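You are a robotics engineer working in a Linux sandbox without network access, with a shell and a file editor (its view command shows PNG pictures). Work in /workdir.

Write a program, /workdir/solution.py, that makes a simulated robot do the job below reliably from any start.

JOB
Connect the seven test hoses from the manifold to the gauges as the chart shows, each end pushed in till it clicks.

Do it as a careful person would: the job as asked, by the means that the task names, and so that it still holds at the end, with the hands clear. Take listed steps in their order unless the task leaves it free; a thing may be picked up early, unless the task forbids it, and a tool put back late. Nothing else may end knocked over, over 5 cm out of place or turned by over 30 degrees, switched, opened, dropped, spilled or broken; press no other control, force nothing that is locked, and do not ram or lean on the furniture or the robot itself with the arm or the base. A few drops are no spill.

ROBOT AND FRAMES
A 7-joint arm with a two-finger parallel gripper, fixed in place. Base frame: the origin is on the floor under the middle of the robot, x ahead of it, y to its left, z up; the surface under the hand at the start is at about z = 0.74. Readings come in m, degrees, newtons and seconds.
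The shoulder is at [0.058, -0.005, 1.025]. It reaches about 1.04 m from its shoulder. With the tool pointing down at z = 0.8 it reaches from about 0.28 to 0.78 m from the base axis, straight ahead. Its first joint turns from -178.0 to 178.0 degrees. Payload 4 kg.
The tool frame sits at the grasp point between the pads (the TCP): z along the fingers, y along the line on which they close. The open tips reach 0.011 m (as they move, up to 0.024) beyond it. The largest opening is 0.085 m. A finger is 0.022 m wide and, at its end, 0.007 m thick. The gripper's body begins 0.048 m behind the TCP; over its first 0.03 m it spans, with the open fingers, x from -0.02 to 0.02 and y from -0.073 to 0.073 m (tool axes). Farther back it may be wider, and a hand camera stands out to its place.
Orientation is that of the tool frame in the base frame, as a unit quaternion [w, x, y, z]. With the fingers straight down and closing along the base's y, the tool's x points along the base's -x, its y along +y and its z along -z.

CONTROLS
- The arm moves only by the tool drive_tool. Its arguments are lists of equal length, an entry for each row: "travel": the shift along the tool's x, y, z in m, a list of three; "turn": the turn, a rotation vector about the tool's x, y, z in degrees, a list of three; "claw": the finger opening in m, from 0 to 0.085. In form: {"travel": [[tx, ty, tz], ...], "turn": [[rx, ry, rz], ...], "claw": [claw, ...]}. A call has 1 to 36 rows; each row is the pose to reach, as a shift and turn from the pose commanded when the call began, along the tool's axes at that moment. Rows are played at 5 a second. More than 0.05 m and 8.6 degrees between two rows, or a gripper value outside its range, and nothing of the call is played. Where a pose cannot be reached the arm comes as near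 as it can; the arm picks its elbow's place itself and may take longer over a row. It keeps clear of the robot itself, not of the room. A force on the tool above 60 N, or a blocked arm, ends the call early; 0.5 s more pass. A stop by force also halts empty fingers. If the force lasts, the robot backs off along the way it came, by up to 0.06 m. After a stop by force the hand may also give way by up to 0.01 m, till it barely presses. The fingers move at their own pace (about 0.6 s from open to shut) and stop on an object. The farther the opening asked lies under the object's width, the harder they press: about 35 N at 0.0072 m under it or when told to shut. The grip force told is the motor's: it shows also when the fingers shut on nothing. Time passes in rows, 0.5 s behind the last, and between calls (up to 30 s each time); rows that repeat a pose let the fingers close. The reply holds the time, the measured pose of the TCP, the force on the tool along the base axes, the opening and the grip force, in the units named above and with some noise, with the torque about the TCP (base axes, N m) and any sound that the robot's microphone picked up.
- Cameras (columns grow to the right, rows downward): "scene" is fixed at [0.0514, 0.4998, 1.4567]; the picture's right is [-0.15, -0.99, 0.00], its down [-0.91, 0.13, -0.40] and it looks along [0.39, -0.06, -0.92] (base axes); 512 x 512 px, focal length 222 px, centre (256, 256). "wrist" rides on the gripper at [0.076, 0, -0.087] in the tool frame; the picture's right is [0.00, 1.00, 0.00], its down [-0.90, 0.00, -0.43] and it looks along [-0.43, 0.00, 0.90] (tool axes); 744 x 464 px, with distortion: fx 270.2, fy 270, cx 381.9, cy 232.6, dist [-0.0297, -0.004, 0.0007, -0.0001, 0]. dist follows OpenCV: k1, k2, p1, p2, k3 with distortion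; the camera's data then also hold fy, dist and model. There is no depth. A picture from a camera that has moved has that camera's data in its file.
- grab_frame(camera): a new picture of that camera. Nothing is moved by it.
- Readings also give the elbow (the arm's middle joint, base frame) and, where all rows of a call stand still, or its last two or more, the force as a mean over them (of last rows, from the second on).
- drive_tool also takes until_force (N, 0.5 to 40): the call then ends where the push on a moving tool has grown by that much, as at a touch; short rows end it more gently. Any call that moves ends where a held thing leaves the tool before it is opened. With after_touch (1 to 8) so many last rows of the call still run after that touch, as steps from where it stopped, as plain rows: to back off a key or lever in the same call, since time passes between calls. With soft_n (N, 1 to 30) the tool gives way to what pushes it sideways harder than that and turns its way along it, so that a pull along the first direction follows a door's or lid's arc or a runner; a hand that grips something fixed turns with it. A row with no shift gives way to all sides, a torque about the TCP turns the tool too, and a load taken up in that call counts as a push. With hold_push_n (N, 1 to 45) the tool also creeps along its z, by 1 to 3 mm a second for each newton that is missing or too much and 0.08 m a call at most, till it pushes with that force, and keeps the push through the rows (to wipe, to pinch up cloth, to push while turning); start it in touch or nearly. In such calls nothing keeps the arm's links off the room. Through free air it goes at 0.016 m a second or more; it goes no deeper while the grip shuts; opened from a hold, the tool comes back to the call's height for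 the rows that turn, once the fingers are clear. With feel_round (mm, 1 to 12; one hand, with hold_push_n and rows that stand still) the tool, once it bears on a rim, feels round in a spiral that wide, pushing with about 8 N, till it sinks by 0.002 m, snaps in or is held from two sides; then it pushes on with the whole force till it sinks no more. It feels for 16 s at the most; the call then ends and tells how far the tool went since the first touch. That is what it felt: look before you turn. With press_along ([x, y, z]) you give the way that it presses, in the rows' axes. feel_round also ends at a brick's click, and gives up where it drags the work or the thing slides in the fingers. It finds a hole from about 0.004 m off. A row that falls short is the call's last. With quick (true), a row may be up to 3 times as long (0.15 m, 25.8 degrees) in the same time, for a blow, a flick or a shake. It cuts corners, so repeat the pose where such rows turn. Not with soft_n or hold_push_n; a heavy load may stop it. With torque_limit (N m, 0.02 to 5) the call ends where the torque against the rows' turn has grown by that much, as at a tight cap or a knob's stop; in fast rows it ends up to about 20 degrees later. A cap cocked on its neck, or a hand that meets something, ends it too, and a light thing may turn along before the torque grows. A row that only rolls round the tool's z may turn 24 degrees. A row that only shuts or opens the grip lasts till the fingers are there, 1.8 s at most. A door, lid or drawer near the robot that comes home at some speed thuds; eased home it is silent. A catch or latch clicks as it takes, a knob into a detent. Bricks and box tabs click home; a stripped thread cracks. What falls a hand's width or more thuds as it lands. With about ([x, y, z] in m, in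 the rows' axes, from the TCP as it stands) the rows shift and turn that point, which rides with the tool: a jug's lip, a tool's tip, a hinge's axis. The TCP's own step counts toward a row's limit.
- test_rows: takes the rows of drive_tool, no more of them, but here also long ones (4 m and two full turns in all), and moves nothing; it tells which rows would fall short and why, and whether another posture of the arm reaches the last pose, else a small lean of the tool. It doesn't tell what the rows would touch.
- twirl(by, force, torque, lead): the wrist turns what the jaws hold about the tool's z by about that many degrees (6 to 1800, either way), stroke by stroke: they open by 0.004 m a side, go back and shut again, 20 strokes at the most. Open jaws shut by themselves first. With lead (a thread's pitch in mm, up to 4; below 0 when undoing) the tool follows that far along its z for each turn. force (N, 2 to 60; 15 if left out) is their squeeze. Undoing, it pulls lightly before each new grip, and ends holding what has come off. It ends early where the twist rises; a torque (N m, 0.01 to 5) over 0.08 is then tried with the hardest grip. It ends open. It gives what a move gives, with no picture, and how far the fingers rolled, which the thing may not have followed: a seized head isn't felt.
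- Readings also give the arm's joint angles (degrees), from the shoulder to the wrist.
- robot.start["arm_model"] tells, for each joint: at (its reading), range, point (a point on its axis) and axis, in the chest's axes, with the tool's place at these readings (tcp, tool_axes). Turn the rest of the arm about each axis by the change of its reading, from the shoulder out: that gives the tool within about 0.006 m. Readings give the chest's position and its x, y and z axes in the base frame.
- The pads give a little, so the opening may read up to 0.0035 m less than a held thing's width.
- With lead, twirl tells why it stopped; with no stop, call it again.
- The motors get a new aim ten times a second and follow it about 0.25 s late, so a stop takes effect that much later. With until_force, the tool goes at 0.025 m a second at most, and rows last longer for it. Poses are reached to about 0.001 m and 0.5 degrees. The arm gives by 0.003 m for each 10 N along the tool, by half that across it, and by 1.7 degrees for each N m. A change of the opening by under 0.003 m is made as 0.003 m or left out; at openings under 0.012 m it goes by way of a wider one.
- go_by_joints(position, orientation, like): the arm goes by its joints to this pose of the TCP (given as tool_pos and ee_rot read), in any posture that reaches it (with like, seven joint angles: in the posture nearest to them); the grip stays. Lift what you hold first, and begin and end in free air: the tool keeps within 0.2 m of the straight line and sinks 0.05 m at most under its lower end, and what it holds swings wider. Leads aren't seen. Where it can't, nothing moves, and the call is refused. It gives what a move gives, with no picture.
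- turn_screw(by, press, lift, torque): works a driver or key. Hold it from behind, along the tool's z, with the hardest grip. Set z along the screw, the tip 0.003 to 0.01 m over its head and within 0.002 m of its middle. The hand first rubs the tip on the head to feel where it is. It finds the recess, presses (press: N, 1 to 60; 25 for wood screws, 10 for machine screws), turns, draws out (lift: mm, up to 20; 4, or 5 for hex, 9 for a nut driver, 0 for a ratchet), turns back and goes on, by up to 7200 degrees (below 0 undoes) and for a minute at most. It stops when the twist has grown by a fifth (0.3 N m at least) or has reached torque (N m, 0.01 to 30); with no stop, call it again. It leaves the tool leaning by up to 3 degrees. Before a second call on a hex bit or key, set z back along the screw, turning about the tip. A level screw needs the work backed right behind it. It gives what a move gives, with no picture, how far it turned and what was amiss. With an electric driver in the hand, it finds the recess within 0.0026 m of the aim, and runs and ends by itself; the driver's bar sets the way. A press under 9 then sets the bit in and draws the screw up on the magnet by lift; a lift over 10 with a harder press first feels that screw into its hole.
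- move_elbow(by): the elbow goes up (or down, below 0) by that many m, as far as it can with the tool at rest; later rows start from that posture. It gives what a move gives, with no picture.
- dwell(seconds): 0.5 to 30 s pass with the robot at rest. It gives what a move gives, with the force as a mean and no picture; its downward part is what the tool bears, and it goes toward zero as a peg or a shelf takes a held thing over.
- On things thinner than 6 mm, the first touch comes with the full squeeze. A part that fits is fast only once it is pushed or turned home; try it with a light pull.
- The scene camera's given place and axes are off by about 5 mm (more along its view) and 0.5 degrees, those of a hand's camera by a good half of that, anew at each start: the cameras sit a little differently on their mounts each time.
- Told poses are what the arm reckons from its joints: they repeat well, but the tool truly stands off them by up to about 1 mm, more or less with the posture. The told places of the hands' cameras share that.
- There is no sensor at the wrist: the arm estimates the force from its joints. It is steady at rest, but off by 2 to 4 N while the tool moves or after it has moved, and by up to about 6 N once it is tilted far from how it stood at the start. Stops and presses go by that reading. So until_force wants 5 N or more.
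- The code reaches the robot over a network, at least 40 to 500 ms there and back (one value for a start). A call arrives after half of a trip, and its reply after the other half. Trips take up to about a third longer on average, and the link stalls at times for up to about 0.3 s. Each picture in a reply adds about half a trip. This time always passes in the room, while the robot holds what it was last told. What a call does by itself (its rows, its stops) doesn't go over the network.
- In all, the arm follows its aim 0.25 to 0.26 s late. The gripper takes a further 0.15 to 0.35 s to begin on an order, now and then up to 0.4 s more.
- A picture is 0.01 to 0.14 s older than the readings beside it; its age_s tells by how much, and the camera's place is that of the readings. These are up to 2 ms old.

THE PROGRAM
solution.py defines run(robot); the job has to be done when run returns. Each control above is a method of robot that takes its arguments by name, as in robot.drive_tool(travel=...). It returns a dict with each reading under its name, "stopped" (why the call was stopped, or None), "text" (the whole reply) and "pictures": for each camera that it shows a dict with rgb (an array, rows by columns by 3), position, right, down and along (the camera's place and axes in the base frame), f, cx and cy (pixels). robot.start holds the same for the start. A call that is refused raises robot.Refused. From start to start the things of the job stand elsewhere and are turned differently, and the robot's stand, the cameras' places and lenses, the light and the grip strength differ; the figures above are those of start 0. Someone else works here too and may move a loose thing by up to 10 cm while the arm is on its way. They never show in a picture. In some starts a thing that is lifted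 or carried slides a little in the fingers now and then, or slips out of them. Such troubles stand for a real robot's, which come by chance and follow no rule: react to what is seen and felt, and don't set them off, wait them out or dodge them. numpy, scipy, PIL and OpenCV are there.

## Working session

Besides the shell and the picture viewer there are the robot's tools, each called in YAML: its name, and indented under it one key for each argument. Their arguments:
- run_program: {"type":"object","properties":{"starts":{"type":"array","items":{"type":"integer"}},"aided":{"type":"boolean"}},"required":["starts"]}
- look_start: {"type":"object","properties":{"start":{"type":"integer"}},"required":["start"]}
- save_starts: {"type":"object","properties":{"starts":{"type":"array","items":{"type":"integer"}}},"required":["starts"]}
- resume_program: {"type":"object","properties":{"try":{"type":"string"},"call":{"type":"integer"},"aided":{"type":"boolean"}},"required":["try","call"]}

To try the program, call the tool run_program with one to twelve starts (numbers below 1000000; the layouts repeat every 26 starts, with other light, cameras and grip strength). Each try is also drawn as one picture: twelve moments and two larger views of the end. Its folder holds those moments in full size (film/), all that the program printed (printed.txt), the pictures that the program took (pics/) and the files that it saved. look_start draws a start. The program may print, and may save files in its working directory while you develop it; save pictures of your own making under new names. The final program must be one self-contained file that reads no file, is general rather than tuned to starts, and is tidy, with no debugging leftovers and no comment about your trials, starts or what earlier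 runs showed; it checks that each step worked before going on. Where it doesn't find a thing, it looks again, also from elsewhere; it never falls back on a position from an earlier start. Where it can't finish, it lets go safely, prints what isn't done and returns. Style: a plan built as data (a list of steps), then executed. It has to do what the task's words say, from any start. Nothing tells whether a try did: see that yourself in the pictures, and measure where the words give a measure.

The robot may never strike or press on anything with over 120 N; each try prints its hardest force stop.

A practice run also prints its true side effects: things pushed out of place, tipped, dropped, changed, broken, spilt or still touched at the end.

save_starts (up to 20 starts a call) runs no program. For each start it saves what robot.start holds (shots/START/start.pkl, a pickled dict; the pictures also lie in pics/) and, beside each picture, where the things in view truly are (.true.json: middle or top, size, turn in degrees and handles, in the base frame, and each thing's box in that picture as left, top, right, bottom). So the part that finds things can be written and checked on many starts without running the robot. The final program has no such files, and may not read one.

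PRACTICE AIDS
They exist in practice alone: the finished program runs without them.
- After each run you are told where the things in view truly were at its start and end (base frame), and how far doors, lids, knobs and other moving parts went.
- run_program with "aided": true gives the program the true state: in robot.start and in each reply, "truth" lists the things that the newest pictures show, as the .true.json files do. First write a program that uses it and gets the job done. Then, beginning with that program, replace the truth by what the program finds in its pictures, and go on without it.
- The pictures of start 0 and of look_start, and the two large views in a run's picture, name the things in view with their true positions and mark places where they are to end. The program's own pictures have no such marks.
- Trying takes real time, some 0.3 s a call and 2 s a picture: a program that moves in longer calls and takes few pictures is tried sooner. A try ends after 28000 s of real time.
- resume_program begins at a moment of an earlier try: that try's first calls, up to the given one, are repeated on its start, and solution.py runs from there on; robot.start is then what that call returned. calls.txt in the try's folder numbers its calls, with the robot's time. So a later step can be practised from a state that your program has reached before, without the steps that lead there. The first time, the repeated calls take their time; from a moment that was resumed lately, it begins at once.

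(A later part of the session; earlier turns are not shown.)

```bash
cd /workdir && cat src/i_hands.py
```

```text
# ---------------------------------------------------------------- handling hoses

# A handle is a plug, or a stretch of hose at some length along it.
Choice = namedtuple("Choice", "cost handle grasp along")
# A stop is a place (bench frame) for the held handle, or for the tip that hangs from it. A firm one is met exactly.
Stop = namedtuple("Stop", "place hanging firm", defaults=(False, False))
LANE = -0.08
LEASH = 0.215
# The grasps that are weighed up, as choices for each field with the best one first.
PLUG_GRASPS = Grasp(np.radians([56, 66, 45, 35, 20, 10, 0, -10]),
                    np.radians([0, -8, 8, -16, 16, -30, 30, -45, 45, -60, 60, -90, 90, -120, 120, -150, 150, 180]),
                    (0, -0.0012), (0.028, 0.023), [1])
HOSE_GRASPS = Grasp(np.radians([0, 20, -20, 40, -40, 55, -55]), np.radians([0, -30, 30]),
                    (0.014, 0.006, -0.001, -0.0037), (0.045, 0.028, 0.018), [1, -1])


def hose_needed(ferrule, plug):
    """The length of hose that joins an upright ferrule to a held plug without a sharp bend."""
    span = plug.centre - 0.055 * plug.way - (ferrule + 0.03 * UP)
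    bends = np.arccos(np.clip([unit(span)[..., 2], dot(unit(span), plug.way)], -1, 1))
    return np.linalg.norm(span, axis=-1) + 0.06 + 0.006 * (bends ** 2).sum(0)


class Handler:
    """Picks hoses up, carries them and lays them down."""

    def __init__(self, mover):
        self.arm, self.mover, self.random = mover.arm, mover, mover.random
        self.colour = self.held = self.along = None
        self.curl, self.far_end, self.entangled = 0.0, None, False

    @property
    def room(self):
        return self.mover.room

    @property
    def bench(self):
        return self.room.bench

    @property
    def anchor(self):
        """The port in which the other end of the held hose is seated, or None."""
        return next(iter(self.room.anchors(self.colour)), None)

    def grasp_costs(self, poses, claw, hoses):
        """What speaks against coming down to tool poses and shutting the fingers there."""
        cost = np.full(len(poses.p), np.inf)
        fits = (self.room.gaps(poses, claw, [])[0] > 0.0005) & (self.mover.reach(poses) < 0.73) & (poses.R[:, 2, 2] < -0.3)
        if fits.any():
            poses = pick_out(poses, fits)
            stages = [(0, claw), (0, claw - 0.01), (0.012, claw), (0.03, claw), (0.06, claw)]
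            solid, fingers, body = np.min([self.room.gaps(shifted(poses, rise * UP), opening, hoses)
                                           for rise, opening in stages], 0)
            strain = np.maximum(*(self.mover.postures(shifted(poses, rise * UP))[1] for rise in (0, 0.06)))
            cost[fits] = (np.where(solid > 0.0005, strain, np.inf) + 500 * over(0.004, fingers) + 100 * over(0.005, body)
                          + 3 * abs(poses.R[:, 2, 1]))
        return cost

    def taking_costs(self, plugs):
        """What would speak against taking plugs that come to rest about as given."""
        hoses = self.room.others(self.colour)
        costs = [np.min([extra + self.grasp_costs(grasp_pose(plugs._replace(way=plugs.way @ turn(UP, veer)),
                                                             SQUARE._replace(tilt=np.radians(tilt))), SQUARE.claw, hoses)
                         for tilt, extra in ((56, 0), (45, 0.2), (35, 1.2))], 0) for veer in (-30, 0, 30)]
        return np.minimum(costs, 4).mean(0)

    def best_grasp(self, colour, handle, along, chance):
        options = PLUG_GRASPS if along is None else HOSE_GRASPS
        luck = chance * self.random.random(len(options.tilt))
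        hoses, own, choices = self.room.others(colour), without(self.room.hoses[colour], handle), []
        for claw in options.claw:
            grasps = Grasp(*combinations(*options._replace(claw=claw)))
            poses = grasp_pose(handle, grasps)
            _, fingers, body = np.min([self.room.gaps(shifted(poses, rise * UP), claw, [own]) for rise in (0, 0.015)], 0)
            steep = np.interp(np.degrees(grasps.tilt), [20, 35, 45], [1.6, 0.5, 0]) * (along is None)
            cost = (self.grasp_costs(poses, claw, hoses) + 500 * over(0.004, fingers) + np.minimum(40 * over(0.005, body), 1)
                    + 0.8 * abs(grasps.tilt - options.tilt[0]) + steep + 0.5 * np.log(options.claw[0] / claw)
                    + (250 if along is None else 50) * (options.depth[0] - grasps.depth)
                    + np.interp(grasps.tilt, np.sort(options.tilt), luck))
            k = cost.argmin()
            choices.append(Choice(cost[k], handle, Grasp(*(values[k] for values in grasps)), along))
        return self.cheapest(choices, 0)

    def cheapest(self, choices, chance):
        """The best of the choices; by chance another one gets its turn."""
        return min(choices, key=lambda choice: choice.cost + chance * self.random.random(),
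                   default=Choice(np.inf, None, None, None))

    def plug_grasp(self, colour, chance):
        """The best grasp on a free plug of a hose."""
        plugs = self.room.hoses[colour].plugs
        return self.cheapest([self.best_grasp(colour, settled(plug), None, chance / 2) for plug in plugs], chance)

    def hose_grasp(self, colour, chance):
        """The best grasp on a well seen stretch of the hose itself; at a slant to it where there is no other."""
        hose, choices = self.room.hoses[colour], []
        points, ways = hose.points.copy(), np.gradient(hose.points, axis=0)
        lying = points[:, 2] < TABLE + 0.012
        points[lying, 2], ways[lying, 2] = TABLE + 0.003, 0
        first, wanted, weight = (28, 0.28, 16) if self.room.anchors(colour) else (6, 0.26, 8)
        ways[:0 if self.room.anchors(colour) else len(ways) // 2] *= -1
        for slant in (0, 30, -30, 55, -55):
            for k in range(first, len(points) - 6, 3):
                if hose.seen[k - 2:k + 3].min() > 0.3 and hose.seen[:k].mean() > 0.3:
                    handle = Plug(points[k], turn(UP, slant) @ unit(ways[k]), 0)
                    choice = self.best_grasp(colour, handle, HOSE_LENGTH * k / (len(points) - 1), 0)
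                    doubt = 2 * over(0.7, hose.seen[k - 4:k + 5].mean()) + abs(slant) / 30
                    choices.append(choice._replace(cost=choice.cost + weight * abs(choice.along - wanted) + doubt))
            if slant <= 0 and self.cheapest(choices, 0).cost < 7:
                break
        return self.cheapest(choices, chance)

    def pick(self, colour, choice, pictures, wary):
        """Shut the fingers on a hose as chosen, after a last look at it. A wary hand leaves a plug that is in doubt."""
        arm, (_, handle, grasp, along) = self.arm, choice
        self.mover.travel(shifted(grasp_pose(handle, grasp), 0.06 * UP))
        picture = arm.look()
        arm.aim = picture.tool
        if along is None:
            handle = fit_plug(pictures + [picture], colour, handle, 0.5, 300)
            in_view = picture.shows(picture.project(handle.centre + np.outer([-0.03, 0, 0.02], handle.way))).all()
            if wary and in_view and fit_plug([picture], colour, handle, 0.15).score < 0.55 * handle.score:
                raise Setback(f"the {colour} plug is no longer where it was")
            handle = settled(handle)
        pose = grasp_pose(handle, grasp)
        pose = shifted(pose, over(0.0005, self.room.gaps(stacked([pose]), grasp.claw, [])[0][0]) * UP)
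        arm.move(shifted(pose, 0.025 * UP), claw=grasp.claw)
        bottom = pose.p - 0.002 * (along is not None) * UP
        if all(arm.feel(bottom - arm.aim.p, force, 0.004) and arm.pose.p[2] > pose.p[2] + 0.002 for force in (8, 12)):
            raise Setback("the fingers came down on something")
        held = in_tool(handle, arm.pose)
        arm.move(claw=0, rest=1)
        least, most = (0.0125, 0.0195) if along is None else (0.0015, 0.006)
        if not least < arm.opening < most or arm.reply["grip_force"] < 1.5:
            self.room.misses.append(handle.centre)
            raise Setback(f"the fingers did not get hold of the {colour} hose")
        self.colour, self.held, self.along = colour, held, along
        points = self.room.hoses[colour].points
        self.curl = np.clip((points.mean(0) - handle.centre) @ pose.R[:, 1] / 0.018, -1, 1)
        nearest = np.linalg.norm(points - handle.centre + 0.025 * handle.way, axis=1).argmin()
        self.far_end = points[0 if nearest > len(points) / 2 else -1]
        x, y, _ = self.bench.local(points).T
        self.entangled = bool(self.room.seated) and ((abs(x) < 0.19) & (y > -0.04)).any()

    def spot_costs(self, spots):
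        """What speaks against a free plug coming to rest at spots on the bench."""
        x, y, _ = np.moveaxis(self.bench.local(spots), -1, 0)
        cost = (np.minimum(250 * over(TABLE_EDGE + 0.025, y), 10) + ((abs(x) < 0.19) & (y > -0.045)) * (1.5 + 2 * (y > 0.15))
                + 40 * over(0.04, hose_gap(spots, self.room.others(self.colour)))
                + 30 * over(abs(np.linalg.norm(spots[..., :2], axis=-1) - 0.52), 0.2))
        for port in self.room.seated:
            cost += 60 * over(0.045, np.linalg.norm((spots - self.bench.ports[port])[..., :2], axis=-1))
        return cost

    def sprung(self, port, bends, ways, farther=0.0, veer=0.0):
        """Where a hose that bends one way out of a port draws its free plug, when that is left another way from it."""
        radius = 0.18 + 0.022 * dot(bends, ways)[..., None] + farther
        return at_height(self.bench.ports[port], 0.014) + radius * unit(ways + 0.15 * bends + veer * np.cross(UP, ways))

    def way_costs(self, port, bends, ways):
        """What speaks against leaving a free plug these ways from the port of its hose's other end."""
        root = at_height(self.bench.ports[port], 0.008)
        cost = np.mean([self.spot_costs(self.sprung(port, bends, ways, farther, veer))
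                        for farther in (-0.035, 0, 0.035) for veer in (-0.3, -0.1, 0.1, 0.3)], 0)
        lines = root + np.linspace(0.02, 0.18, 20)[:, None] * ways[:, None]
        for colour, hose in self.room.hoses.items():
            crossing = hose_gap(lines, [guessed(at_height(hose.points, 0.008))]).min(1) < 0.006
            cost += (colour != self.colour) * (1.5 if self.room.anchors(colour) else 0.7) * crossing
        x, y, _ = self.bench.local(root + LEASH * ways).T
        barred = (abs(x) < 0.21) & (y > -0.065) | (y < TABLE_EDGE + 0.04) | (y > 0.17)
        return cost + 0.3 * (1 - dot(bends, ways)) + 50 * over(-0.095, y) + np.where(barred, np.inf, 0)

    def leashed_places(self):
        """Poses in which the held handle of a seated hose could be laid down, and what speaks against them."""
        radius, bearing, skew = combinations([0.2, 0.24], np.radians(np.arange(0, 360, 6)), np.radians([-25, 0, 25]))
        centres = at_height(self.bench.ports[self.anchor], 0.0075) + radius[:, None] * heading(bearing)
        cost = self.way_costs(self.anchor, self.room.bends[self.anchor], heading(bearing)) + self.spot_costs(centres)
        ways = heading(bearing + skew)
        if self.along is not None:
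            centres = centres - self.laid_length() * ways + over(0.26, self.along) * UP
        return Plug(centres, ways, 1), cost + 2 * abs(skew)

    def side_places(self, aside):
        """Poses in which the held handle could be laid down beside the fixtures, and what speaks against them."""
        side, x, y, bearing = combinations([-1, 1], np.arange(0.21, 0.45, 0.03), np.arange(-0.09, 0.23, 0.03),
                                           np.radians(np.arange(0, 360, 15)))
        plugs = Plug(at_height(self.bench.world(np.c_[side * x, y, y]), 0.0075), heading(bearing), 1)
        ahead = 0.02 if self.along is None else 0.07
        lines = plugs.centre[:, None] + np.linspace(ahead, -self.laid_length(), 12)[:, None] * plugs.way[:, None]
        x, y, _ = np.moveaxis(self.bench.local(lines), -1, 0)
        cost = (50 * over(0.04, hose_gap(lines, self.room.others(self.colour))).mean(1) + 40 * over(-0.02, y[:, 4:]).max(1)
                + 20 * over(np.linalg.norm(lines[:, -1, :2], axis=1), 0.68) + aside * 15 * over(0.06, y).mean(1))
        cost[((abs(x) < 0.2) & (y > -0.05) | (abs(x) > 0.46) | (y < -0.11) | (y > 0.24)).any(1)] = np.inf
        return plugs, cost

    def resting_place(self, aside, chance):
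        """Where the held handle can be laid flat and taken well again."""
        arm, reach = self.arm, self.mover.reach
        plugs, cost = self.side_places(aside) if self.anchor is None else self.leashed_places()
        laying = holding(self.held, tip_of(plugs) + 0.012 * UP, plugs.way, UP)
        taken = plugs if self.along is None else self.trailing_plug(plugs)
        cost += 2 * np.linalg.norm(plugs.centre - arm.pose.p, axis=1) + chance * self.random.random(len(cost))
        cost[(reach(laying) > 0.71) | (abs(reach(grasp_pose(taken, SQUARE)) - 0.485) > 0.225)] = np.inf
        best = np.argsort(cost)[:600]
        cost = cost[best] + self.grasp_costs(pick_out(laying, best), 0.024, self.room.others(self.colour))
        best, cost = best[np.argsort(cost)[:150]], np.sort(cost)[:150]
        cost += (0.5 if aside else 1.5) * self.taking_costs(Plug(taken.centre[best], taken.way[best], 1))
        if not np.isfinite(cost.min()):
            raise Setback("there is no place to lay a hose down")
        return Plug(plugs.centre[best[cost.argmin()]], plugs.way[best[cost.argmin()]], 1)

    def hanging_tip(self, axes):
        """Where the far tip of a lifted hose hangs, from the TCP. Its curl sets it off to one side."""
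        centre, way = axes @ self.held.centre, axes @ self.held.way
        if self.along is not None:
            return centre - self.tail() * UP
        under = unit(axes[..., 2] - way * dot(axes[..., 2], way)[:, None])
        off = unit((0.22 * under - way + 0.12 * self.curl * axes[..., 1]) * [1, 1, 0])
        far = 0.049 + 0.035 * np.linalg.norm(way[:, :2], axis=1, keepdims=True)
        return centre + far * off - (0.345 + 0.058 * way[:, 2:]) * UP

    def tail(self):
        """How much of the hose hangs from the fingers when they lift it."""
        if self.along is None:
            return HOSE_LENGTH
        return 0.04 + HOSE_LENGTH - self.along if self.anchor is not None else 0.02 + max(HOSE_LENGTH - self.along, self.along)

    def laid_length(self):
        return 0.7 * self.tail()

    def trailing_plug(self, handle):
        """Where the plug that hangs from the held handle comes to lie when that is laid down as given."""
        way = -handle.way if self.anchor is None else handle.way
        return Plug(at_height(handle.centre + self.laid_length() * way, 0.0075), way, 1)

    def stop_poses(self, stop, axes, count=70):
        """Poses for a stop with the hand turned about as given, their postures and what speaks against them."""
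        room, random, place = self.room, self.random, self.bench.world(stop.place)
        size = np.linspace(0, 1, count)[:, None]
        axes = Rotation.from_rotvec(0.5 * size * random.normal(0, 1, (count, 3))).as_matrix() @ axes
        stray = size * random.normal(0, 0.05, (count, 1)) * self.mover.inward(place) * (not stop.firm)
        poses = Pose(place + stray - (self.hanging_tip(axes) if stop.hanging else axes @ self.held.centre), axes)
        taut = 0
        if self.anchor is not None:
            lead, root = (self.along or HOSE_LENGTH + 0.02) - 0.03, room.ferrule(self.anchor)
            span = poses.p + axes @ self.held.centre - root
            poses = shifted(poses, -over(np.linalg.norm(span, axis=1, keepdims=True), lead - 0.015) * unit(span))
            taut = 60 * over(hose_needed(root, in_base(self.held, poses)), lead - 0.035)
        q, strain = self.mover.postures(poses)
        solid, *soft = room.gaps(poses, self.arm.opening, room.others(self.colour))
        return poses, q, (strain + taut + 30 * np.linalg.norm(stray, axis=1) + 60 * over(0.02, np.min(soft, 0))
                          + 6 * over(axes[:, 2, 2], -0.55) + np.where(solid < 0.008, np.inf, 0))

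    def route(self, stops, goal):
        """Poses and postures by way of the stops to a goal. Once it is high up, the hand turns as arm and hose allow."""
        arm, last = self.arm, (stacked([goal]), *self.mover.postures(stacked([goal])))
        high = np.cumsum([stop.hanging or stop.place[2] > 0.06 for stop in stops])[:, None]
        turns = arm.joints.forward(arm.posture + np.minimum(high / max(high.max() - 2, 1), 1) * (last[1][0] - arm.posture))[1]
        layers = [self.stop_poses(stop, axes) for stop, axes in zip(stops, turns)] + [last]
        totals, before, ways = np.zeros(1), arm.posture[None], [[]]
        for _, q, cost in layers:
            steps = totals + np.square(q[:, None] - before) @ [1, 1, 1, 1, 1, 2, 0.5]
            totals, before = steps.min(1) + cost, q
            ways = [ways[parent] + [k] for k, parent in enumerate(steps.argmin(1))]
        if not np.isfinite(totals.min()):
            raise Setback("there is no way to carry a hose")
        return [(pick_out(poses, k), q[k]) for (poses, q, _), k in zip(layers, ways[totals.argmin()])]

    def passable(self, posture):
        """Whether the hand and what it holds stay clear of solids while the joints turn evenly to a posture."""
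        poses = Pose(*self.arm.joints.forward(np.linspace(self.arm.posture, posture, 20)[1:-1])[:2])
        return min(self.room.gaps(poses, self.arm.opening, [])[0].min(),
                   self.room.solid_gap(tip_of(in_base(self.held, poses))).min()) > 0.005

    def carry(self, stops, goal):
        """Go by way of the stops to a pose. A hose that is caught is kept low from there on, or else put back."""
        arm, route = self.arm, self.route(stops, goal)
        force = SNAG if self.anchor is not None or self.entangled else None
        trail, ceiling, detour = [(arm.aim, arm.posture)], np.inf, False
        for pose, posture in route:
            if detour and not self.passable(posture) or pose.p[2] > ceiling and pose is not route[-1][0]:
                detour = True
                continue
            detour = arm.glide(pose, posture, force)
            if arm.opening < 0.001:
                raise Setback("a hose slipped out of the fingers")
            if detour:
                ceiling = max(pose.p[2] - 0.03, arm.aim.p[2] + 0.01)
            else:
                trail.append((pose, posture))
        if detour:
            for pose, posture in trail[-2::-1] if self.place_of(trail[0][0])[2] < 0.05 else []:
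                if arm.glide(pose, posture, force):
                    break
            self.give_up()
            raise Setback("a hose is caught on something")

    def place_of(self, pose):
        return self.bench.local(in_base(self.held, pose).centre)

    def landing_stops(self, landing):
        """Stops that lift the hose till it hangs, lead it around the fixtures and set its far tip on a spot."""
        def within(point, radius, front):
            x, y, z = self.bench.local(point)
            return np.array([np.clip(x, -0.38, 0.38), max(y - 1.15 * over(np.linalg.norm(point[:2]), radius), front), z])

        x, y, z = within(in_base(self.held, self.arm.pose).centre, 0.76, -0.06)
        stops = [Stop([x, y, max(z, 0.5 * self.tail())])]
        x, y, _ = lift_off = within(self.far_end, 0.68, LANE)
        corners = [[np.sign(x) * max(abs(x), 0.25) if y > -0.05 else x, y], landing[:2]]
        if corners[0][0] * landing[0] < 0.21 * abs(corners[0][0]):
            corners[1:1] = [[np.clip(u, -0.24, 0.24), LANE] for u, v in corners if v > -0.05]
        path = [lift_off[:2]]
        for corner in corners:
            legs = int(np.ceil(np.linalg.norm(corner - path[-1]) / 0.22 - 0.1))
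            path += list(np.linspace(path[-1], corner, legs + 1)[1:])
        stops += [Stop([x, y, -0.03], True)] + [Stop([*point, 0.035], True) for point in path[:-1]]
        return stops + [Stop([*landing[:2], height], True, True) for height in (0.025, -0.02)]

    def arching_stops(self, end):
        """Stops that lead the held end of a seated hose between a place and the space above the seated end."""
        root = self.bench.local(self.bench.ports[self.anchor])
        if abs(end[0]) < 0.205 and end[1] > -0.03:
            return [Stop([*end[:2], 0.2]), Stop([*(0.35 * root + 0.65 * end)[:2], 0.275]), Stop([root[0], -0.02, 0.295])]
        return [Stop([(0.2 * root + 0.8 * end)[0], end[1] if end[1] > 0 else min(end[1], LANE), 0.16]),
                Stop([(0.6 * root + 0.4 * end)[0], min(end[1], -0.06) if end[1] < 0 else 0, 0.26])]

    def lifting_stops(self):
        """Stops that take up the held end of a seated hose, first out from under the arches at the fixtures' ends."""
        x, y, z = here = self.place_of(self.arm.pose)
        out = np.array([np.copysign(0.26, x), y, 0.04])
        slack = np.linalg.norm(self.bench.world(out) - self.bench.ports[self.anchor]) < (self.along or HOSE_LENGTH) - 0.05
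        if 0.16 < abs(x) < 0.24 and y > -0.03 and z < 0.03 and slack and len(self.room.seated) > 1:
            return [Stop(out)] + self.arching_stops(out)
        return self.arching_stops(here)

    def carry_to(self, goal, landing):
        """Carry the held handle to a pose. An end that hangs from it is left at the landing (bench frame)."""
        there = self.place_of(goal)
        if self.anchor is not None:
            touch = [] if self.along is None else [Stop([*landing[:2], 0], True)]
            return self.carry(self.lifting_stops() + self.arching_stops(there)[::-1] + touch, goal)
        stops, middle = self.landing_stops(landing), 0.6 * there + 0.4 * landing
        self.far_end = at_height(self.bench.world(landing), 0.008)
        self.carry(stops + [Stop([*middle[:2], 0.4 * self.tail() + 0.6 * there[2]])], goal)

    def lay_down(self, aside=False, chance=0):
        """Lay the held hose down so that it can be taken well, perhaps aside for later."""
        arm, room = self.arm, self.room
        handle = self.resting_place(aside, chance)
        end = self.trailing_plug(handle).centre
        self.carry_to(holding(self.held, tip_of(handle) + 0.03 * UP, handle.way, UP), self.bench.local(end))
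        arm.feel(-0.03 * UP, 6, 0.005)
        room.hoses[self.colour] = (guessed(np.linspace(end, handle.centre, 40)) if self.anchor is None
                                   else trailing(room.ferrule(self.anchor), handle.centre if self.along is None else end))
        self.let_go(0.024)
        self.mover.rise(0.09)

    def give_up(self):
        """Open the fingers on a hose that cannot be laid down, and note where it is to be looked for."""
        below = at_height(self.arm.pose.p, 0)
        self.room.hoses[self.colour] = (guessed(below + 0.07 * heading(np.linspace(0, 2 * np.pi, 40))) if self.anchor is None
                                        else trailing(self.room.ferrule(self.anchor), below))
        self.let_go()

    def let_go(self, claw=READY):
        self.colour = self.held = self.along = None
        self.arm.move(claw=claw, rest=1)
```

```bash
cd /workdir && cat src/j_plugger.py src/k_job.py
```

```text
# ---------------------------------------------------------------- plugging in

# How the hand is set off while it pushes, in mm along its lean and beside it.
WIGGLE = ((0, 0), (2.5, 0), (-2.5, 0), (0, 1.5), (0, -1.5), (4.5, 0), (-4.5, 0))


class Plugger(Handler):
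    """Brings held plugs into ports and pushes them home."""

    def __init__(self, mover):
        super().__init__(mover)
        self.squints = [0.0]

    @property
    def leans(self):
        return heading(self.bench.yaw + np.radians(np.arange(80, 281, 10)))

    def crowding(self, poses):
        """How near the hand comes at tool poses to the room and to the limits of the arm."""
        solid, fingers, body = self.room.gaps(poses, 0.02, self.room.others(self.colour))
        return (self.mover.postures(poses)[1] + 600 * over(0.004, solid) + 200 * over(0.005, fingers)
                + 70 * over(0.02, body))

    def drawn_back(self, pose, shift):
        """A pose moved by as much of a shift as reach and room allow."""
        poses = stacked([shifted(pose, share * shift) for share in np.linspace(0, 1, 7)])
        cost = self.crowding(poses) + 2000 * over(0.001, self.room.gaps(poses, 0.022, [])[0])
        return pick_out(poses, np.r_[0, np.cumsum(cost[1:] - np.clip(cost[0], 0, 3) - 2)].argmin())

    def lean_costs(self, port, leans, holds):
        """What speaks against the hand leaning these ways at a port, for a plug that it holds as given."""
        room, top, hoses = self.room, self.bench.ports[port], self.room.others(self.colour)
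        at_port = [self.crowding(holding(held, top - depth * UP, -UP, leans))
                   for held, depth in ((holds, 0.007), (holds, -0.05), (pushing_grip(), 0.012))]
        before = self.crowding(holding(holds, top + 0.012 * UP + 0.05 * leans, -UP, leans))
        sight = top + 0.02 * UP + np.linspace(0.03, 0.12, 10)[:, None, None] * (leans + 0.3 * UP)
        hidden = over(0.008, np.minimum(room.solid_gap(sight), hose_gap(sight, hoses))).max(0)
        corridor = room.solid_gap(top + 0.03 * UP + np.linspace(0.025, 0.06, 8)[:, None, None] * leans).min(0)
        return np.max(at_port, 0) + 0.3 * np.minimum(before, 4) + 200 * hidden + 1000 * over(0.016, corridor)

    def lean_toward(self, port, other, chance):
        """The best lean at one port of a hose whose other end is seated."""
        ports, leans = self.bench.ports, self.leans
        cost = self.lean_costs(port, leans, self.held) + 1.5 * over(leans @ unit(ports[other] - ports[port]), 0)
        if cost.min() > 15:
            raise Setback(f"the hand has no room at port {PORTS[port]}")
        return leans[(cost + chance * self.random.random(len(cost))).argmin()]

    def holds_well(self, slack):
        """Whether the hand holds a plug so that it has about as much room at the ports as with the best hold."""
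        if self.along is not None or self.held.way[2] < np.cos(np.radians(57)):
            return False
        best = Plug(PAD, np.array([np.cos(SQUARE.tilt), 0, np.sin(SQUARE.tilt)]), 1)
        now, at_best = (min(self.lean_costs(port, self.leans, holds).min() for port in ENDS[self.colour] if port != self.anchor)
                        for holds in (self.held, best))
        return now < at_best + slack

    def first_port(self):
        """For a loose hose: the port for the held plug, the lean there, and where the far end is left (bench frame)."""
        bench, options = self.bench, []
        lean, bearing = combinations(np.arange(len(self.leans)), np.radians(np.arange(0, 360, 5)))
        leans, ways = self.leans[lean], heading(bearing)
        bends = self.curl * np.cross(leans, UP)
        for port in ENDS[self.colour]:
            cost = self.lean_costs(port, self.leans, self.held)
            if cost.min() > 15:
                raise Setback(f"the hand has no room at port {PORTS[port]}")
            spots = bench.local(bench.ports[port] + LEASH * ways)
            cost = (cost[lean] - cost.min() + self.way_costs(port, bends, ways)
                    + np.interp(dot(leans, ways), [-0.3, -0.05, 1], [0, 0.5, 9])
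                    + np.linalg.norm(spots - self.place_of(self.arm.pose), axis=1) + (port >= 7) * 0.2 * (4 - abs(port - 10)))
            best = np.argsort(cost)[:60]
            aside = np.cross(UP, ways[best])
            pointing = unit(unit(ways[best] + 0.8 * np.clip(2 * dot(leans[best], aside), -1, 1)[:, None] * aside) - 0.35 * UP)
            cost = cost[best] + 0.7 * self.taking_costs(Plug(self.sprung(port, bends[best], ways[best]), pointing, 1))
            options.append((cost.min(), port, leans[best[cost.argmin()]], spots[best[cost.argmin()]]))
        return min(options, key=lambda option: option[0])[1:]

    def port_shift(self, picture, port, lean):
        """How far a port lies off its reckoned place, going by the empty ports that show beside the plug."""
        ports, side, shifts = self.bench.ports, np.cross(UP, lean), []
        for k in np.flatnonzero(np.linalg.norm(ports - ports[port], axis=1) < 0.05):
            uv = None if k in self.room.seated else spot_port(picture, ports[k], 0.004)
            if uv is not None:
                ray = picture.rays(uv)[0]
                shift = picture.position - ports[k] + ray * (ports[k] - picture.position)[2] / ray[2]
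                shifts += [shift] * bool(abs(shift @ side) < 0.002)
        if not shifts:
            return np.median(self.squints) * side
        shift = np.mean(shifts, 0)
        self.squints.append(shift @ side)
        return (shift @ side) * side + 0.3 * (shift @ lean) * lean

    def line_up(self, port, lean, known, play):
        """See how the plug sits in the fingers over a port. Gives the place to aim its tip at."""
        arm, top = self.arm, self.bench.ports[port]
        arm.move(holding(known, top + 0.012 * UP, -UP, lean), step=0.015, rest=2)
        picture = arm.look()
        arm.aim = picture.tool
        self.held = fit_held(picture, known, play)
        if arm.opening < 0.0125:
            raise Setback("the plug is no longer held well")
        return top + self.port_shift(picture, port, lean)

    def depth(self, port):
        return (self.bench.ports[port] - tip_of(in_base(self.held, self.arm.pose)))[2]

    def sweep(self, top, lean, way, length):
        """Push a hose that lies across a port aside with the plug's nose."""
        arm = self.arm
        arm.move(shifted(arm.aim, 0.006 * UP), holding(self.held, top + 0.014 * way + 0.011 * UP, -UP, lean), step=0.005)
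        arm.feel(-0.0092 * UP, 5, 0.002)
        arm.feel(-(0.014 + length) * way, 8, 0.004)

    def enter(self, port, lean):
        """Feel for the hole with the plug's tip, always at the likeliest spot that is left."""
        arm, known, side, step = self.arm, self.held, np.cross(UP, lean), 0.00025
        spots = lattice(np.zeros(3), lean, side, 0.007, 0.004, step)
        for play in (0.3, 1.5):
            top = self.line_up(port, lean, known, play)
            belief = (1 + ((spots @ lean / 0.0016) ** 2 + (spots @ side / 0.0005) ** 2) / 3) ** -2.5
            arm.move(holding(self.held, top + 0.007 * UP, -UP, lean), step=0.005, degrees=4)
            for attempt in range(10):
                spot = spots.reshape(-1, 3)[ndimage.gaussian_filter(belief, 0.0006 / step).argmax()]
                rise = over(self.depth(port), -0.002)
                arm.move(shifted(arm.aim, rise * UP), holding(self.held, top + spot + (rise - self.depth(port)) * UP, -UP, lean), rest=1)
                arm.feel((self.depth(port) - 0.006) * UP, 5, 0.0012)
                if 0.0008 < self.depth(port) < 0.003:
                    arm.feel(-0.006 * UP, 10, 0.001)
                if self.depth(port) > 0.0028:
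                    found = arm.aim.R.T @ (top + spot - self.bench.ports[port])
                    self.held = self.held._replace(centre=self.held.centre - found)
                    return
                if self.depth(port) < -0.0028:
                    self.sweep(top, lean, unit((-1) ** attempt * lean + (-1) ** (attempt // 2) * 0.4 * side), 0.007)
                else:
                    belief *= 1 - 0.9 * np.exp(-0.5 * (np.linalg.norm(spots - spot, axis=-1) / 0.0008) ** 4)
            arm.move(shifted(arm.aim, 0.006 * UP))
        raise Setback(f"the plug did not find port {PORTS[port]}")

    def push(self, port, lean, force, enough=np.inf):
        """Press the held plug down a port till it clicks or is deep enough. Tells whether it clicked.

        The hand is kept over the port against the arm's give. Where the plug binds, the hand is set off
        in turn to all sides, first against the side to which it strayed.
        """
        arm, clicks = self.arm, self.arm.clicks
        line = holding(self.held, self.bench.ports[port] - self.depth(port) * UP, -UP, lean)
        arm.move(line, degrees=2, rest=2)
        unloaded, sunk, drift, stage = arm.force[2], 0.0, np.zeros(3), 0
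        offsets = np.zeros((len(WIGGLE), 3))
        for _ in range(10 + 3 * len(WIGGLE)):
            load, astray = arm.force[2] - unloaded, (line.p - arm.pose.p) * [1, 1, 0]
            if arm.clicks > clicks or self.depth(port) > enough + 0.002:
                break
            if self.depth(port) > (0.0135 if load < 5 else 0.019):
                self.room.unseat(port)
                raise Setback(f"the plug is not in port {PORTS[port]}")
            if load > force - 2 and np.linalg.norm(astray + offsets[stage]) < 0.001:
                if stage == 0:
                    offsets = 0.001 * np.array(WIGGLE) @ [np.copysign(1, drift @ lean) * lean, np.cross(UP, lean)]
                stage += 1
                if stage == len(WIGGLE) or self.depth(port) > enough:
                    break
            deeper = np.clip((force - load) / 2000, -0.002, 0.004)
            drift = (drift + 0.8 * (astray + offsets[stage])) * (1 + deeper / sunk * 0.5 if sunk > 0.005 else 1)
            sunk += deeper
            try:
                arm.move(shifted(line, drift - sunk * UP), step=0.003, rest=2)
            except Setback:
                if arm.clicks == clicks:
                    raise
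        arm.move(shifted(line, (arm.pose.p - line.p) * UP), step=0.008)
        return arm.clicks > clicks

    def take_ferrule(self, port, lean, depth):
        """Shut the open fingers on the ferrule of a plug that stands in a port. Tells whether it is there."""
        self.held = pushing_grip()
        self.arm.move(holding(self.held, self.bench.ports[port] - depth * UP, -UP, lean), step=0.01)
        self.arm.move(claw=0, rest=1)
        return 0.006 < self.arm.opening < 0.019

    def seat(self, port, lean, force):
        """Push a plug in as far as it goes easily, then take it by the ferrule and push on its shoulder.

        Tells whether it clicked. If not, it is held by its hexagon again.
        """
        arm, held = self.arm, self.held
        if self.push(port, lean, 11, 0.0055):
            return True
        depth = min(self.depth(port), 0.007)
        if depth < 0.0045:
            return False
        for more in (0, 2):
            arm.move(claw=0.022, rest=1)
            if not self.take_ferrule(port, lean, depth):
                raise Setback(f"the plug did not stay in port {PORTS[port]}")
            if self.push(port, lean, force + more):
                return True
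        arm.move(claw=0.024, rest=1)
        arm.move(holding(held, self.bench.ports[port] - depth * UP, -UP, lean), step=0.01)
        arm.move(claw=0, rest=1)
        self.held = held
        return False

    def insert(self, port, lean, force):
        """Bring the held plug home. Where it won't go, a hose may be under it: it is drawn out and wipes the port clear."""
        arm, top = self.arm, self.bench.ports[port]
        way = self.bench.ey * np.sign(self.bench.local(top)[1] - GAUGE_ROW / 2)
        for attempt in range(3):
            if attempt:
                self.sweep(top, lean, (-1) ** (attempt + 1) * way, 0.034 - 0.007 * attempt)
                arm.move(shifted(arm.aim, 0.03 * UP), holding(self.held, top + 0.032 * UP, -UP, lean), step=0.015)
            self.enter(port, lean)
            if self.seat(port, lean, force):
                return
            if arm.feel(0.025 * UP, 2 * SNAG, 0.005):
                break
        raise Setback(f"the plug did not click in port {PORTS[port]}")

    def approach(self, port, *poses):
        """Shift the hand through poses near a port, unless something is in the way."""
        for pose in poses:
            start = self.arm.aim
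            if self.arm.feel(pose.p - start.p, 14, 0.01) and np.linalg.norm(pose.p - self.arm.pose.p) > 0.003:
                self.arm.move(start)
                raise Setback(f"something is in the way before port {PORTS[port]}")

    def leave(self, lean):
        """Let go of a seated plug and get clear of it: back from its hose, then up over the arches."""
        arm, start = self.arm, self.arm.aim
        back = self.drawn_back(start, 0.09 * lean + 0.03 * UP)
        self.let_go(0.022)
        if arm.feel(back.p - start.p, SNAG, 0.01):
            arm.move(Pose((start.p + arm.aim.p) / 2, start.R))
        self.mover.rise(0.22)
        arm.move(claw=READY)

    def plug_in(self, force, chance):
        room, bench, anchor = self.room, self.bench, self.anchor
        if anchor is None:
            port, lean, landing = self.first_port()
        else:
            port = sum(ENDS[self.colour]) - anchor
            lean, landing = self.lean_toward(port, anchor, chance), None
        ready = holding(self.held, bench.ports[port] + 0.012 * UP, -UP, lean)
        before = self.drawn_back(ready, 0.06 * lean)
        self.carry_to(shifted(before, 0.03 * UP), landing)
        self.approach(port, before, ready)
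        try:
            self.insert(port, lean, force)
        except Setback:
            self.arm.feel(0.02 * UP, 2 * SNAG, 0.005)
            raise
        room.seated[port], room.bends[port], room.misses = self.colour, self.curl * np.cross(lean, UP), []
        room.hoses[self.colour] = (trailing(room.ferrule(port), at_height(bench.world(landing), 0.008)) if anchor is None
                                   else arch(room.ferrule(anchor), room.ferrule(port)))
        self.leave(lean)

    def press_again(self, port, chance):
        """Come back to a seated plug that its hose may have drawn up a little, and press it home."""
        arm, self.colour, self.held = self.arm, self.room.seated[port], pushing_grip()
        try:
            lean = self.lean_toward(port, sum(ENDS[self.colour]) - port, chance)
            pose = holding(self.held, self.bench.ports[port] - 0.008 * UP, -UP, lean)
            back = self.drawn_back(pose, 0.09 * lean + 0.03 * UP)
            self.mover.travel(self.drawn_back(back, 0.09 * UP))
            arm.move(claw=0.022)
            self.approach(port, back, pose)
            try:
                if not self.take_ferrule(port, lean, 0.008) and arm.opening < 0.006:
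                    self.room.unseat(port)
                    raise Setback(f"the fingers found no plug in port {PORTS[port]}")
                self.push(port, lean, 22)
            finally:
                self.leave(lean)
        finally:
            self.colour = self.held = None


# ---------------------------------------------------------------- the job

Step = namedtuple("Step", "title action tries")
ROUNDS = 10
TIME_LIMIT = 5000


def gauge_orders():
    """All orders of the hoses in which the gauges that are connected always stand in one unbroken run."""
    colours = sorted(CHART, key=lambda colour: ENDS[colour][1])
    orders = []
    for sides in product((0, -1), repeat=len(colours) - 1):
        rest = list(colours)
        orders.append(([rest.pop(side) for side in sides] + rest)[::-1])
    return orders


class Job:
    def __init__(self, robot):
        self.arm = Arm(robot)
        self.mover = Mover(self.arm)
        self.finder = Finder(self.mover)
        self.hand = Plugger(self.mover)
        self.setbacks = 0
        self.doubtful = []

    @property
    def room(self):
        return self.mover.room

    def take(self, colour, bias):
        """Take a hose by a plug, or by the hose itself where that is better by more than the bias."""
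        hand, pictures = self.hand, self.finder.locate(colour)
        choice = hand.plug_grasp(colour, self.setbacks)
        if choice.cost > bias:
            other = hand.hose_grasp(colour, self.setbacks)
            choice = other if other.cost + bias < choice.cost else choice
        if not np.isfinite(choice.cost):
            raise Setback(f"the {colour} hose cannot be taken")
        hand.pick(colour, choice, pictures, wary=self.setbacks % 2 == 0)

    def clear_way(self, colour):
        """Lay aside the hoses that hinder this one."""
        for other in self.room.hindering(colour) if not self.room.anchors(colour) else []:
            self.take(other, 1.5 - self.setbacks)
            self.hand.lay_down(aside=True)

    def connect(self, colour, ends):
        """Push plugs of a hose home till so many of its ends are seated. A hose that is held badly is laid down anew."""
        hand = self.hand
        for moves in range(4):
            seated = len(self.room.anchors(colour))
            if seated >= ends:
                return
            self.take(colour, 2.5 + 3.5 * seated + 3 * moves if moves or self.setbacks % 3 < 2 else -3)
            if hand.holds_well(1.3 + moves):
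                hand.plug_in(22 + min(self.setbacks, 3), self.setbacks)
            else:
                hand.lay_down(chance=3 * (moves + self.setbacks))
        if len(self.room.anchors(colour)) < ends:
            raise Setback(f"no plug of the {colour} hose can be taken")

    def inspect(self):
        self.doubtful = self.finder.doubtful_plugs() if self.room.seated else []

    def press_doubtful(self):
        """Press home those plugs that do not seem to be all the way in."""
        for port in np.roll(self.doubtful, self.setbacks).tolist():
            if port in self.room.seated:
                self.hand.press_again(port, 3 * self.setbacks)
            self.doubtful.remove(port)

    def recover(self):
        """Get the hand free and into the open after a setback."""
        arm, hand = self.arm, self.hand
        with suppress(Setback):
            if hand.held and hand.along is None and arm.opening > 0.006 and arm.claw == 0:
                arm.aim = arm.pose
                hand.lay_down()
        with suppress(Setback):
            hand.give_up() if hand.held else hand.let_go()
        with suppress(Setback):
            if self.room:
                self.mover.rise(0.25)

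    def retire(self):
        """Take the hand up and away from the hoses."""
        if not self.mover.view(self.room.bench.world([0, -0.05, 0.45]), self.room.bench.ports, self.room.bench.ey):
            raise Setback("there is no clear way up")

    def unconnected(self):
        return [colour for colour in CHART if not self.room or len(self.room.anchors(colour)) < 2]

    def preparation(self):
        return [Step("find the bench", self.finder.find_bench, 4),
                Step("find the hoses", partial(self.finder.survey, CHART), 2)]

    def connections(self):
        """The steps for all hoses, in the order that needs the fewest of them laid aside. Each skips what is done."""
        hindering = {colour: self.room.hindering(colour) for colour in CHART}
        order = min(gauge_orders(), key=lambda order: len(
            {other for k, colour in enumerate(order) for other in hindering[colour] if other in order[k:]}))
        steps = [Step("find the plugs that came out", self.finder.find_pulled_plugs, 1)]
        for colour in order:
            steps += [Step(f"clear the way for the {colour} hose", partial(self.clear_way, colour), 2),
                      Step(f"plug in one end of the {colour} hose", partial(self.connect, colour, 1), 6),
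                      Step(f"plug in both ends of the {colour} hose", partial(self.connect, colour, 2), 8)]
        return steps + [Step("look at the plugs", self.inspect, 2),
                        Step("press doubtful plugs home", self.press_doubtful, 3),
                        Step("draw the hand back", self.retire, 3)]

    def perform(self, step):
        """Try a step till it has worked, or till a plug has come out. Tells whether it has worked."""
        for self.setbacks in range(step.tries):
            try:
                step.action()
                return True
            except Setback as setback:
                print(f"{step.title}: {setback}")
                self.recover()
            if self.arm.pops:
                break
        return False

    def work_through(self, plan):
        """Perform the steps in their order, and begin again while a plug has come out or a hose is left."""
        for _ in range(ROUNDS):
            for step in plan:
                if self.arm.reply["time"] > TIME_LIMIT:
                    return
                self.perform(step)
                if self.arm.pops:
                    break
            if not self.arm.pops and not self.unconnected():
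                return

    def report(self):
        for colour in self.unconnected():
            print(f"Not done: the {colour} hose does not join port {CHART[colour][0]} to gauge {CHART[colour][1]}.")
        for port in self.doubtful:
            print(f"Not done: the plug in port {PORTS[port]} may not be all the way in.")
        if self.arm.pops:
            print("Not done: a plug has come out of its port.")


def run(robot):
    job = Job(robot)
    if all(job.perform(step) for step in job.preparation()):
        job.work_through(job.connections())
    job.report()
```

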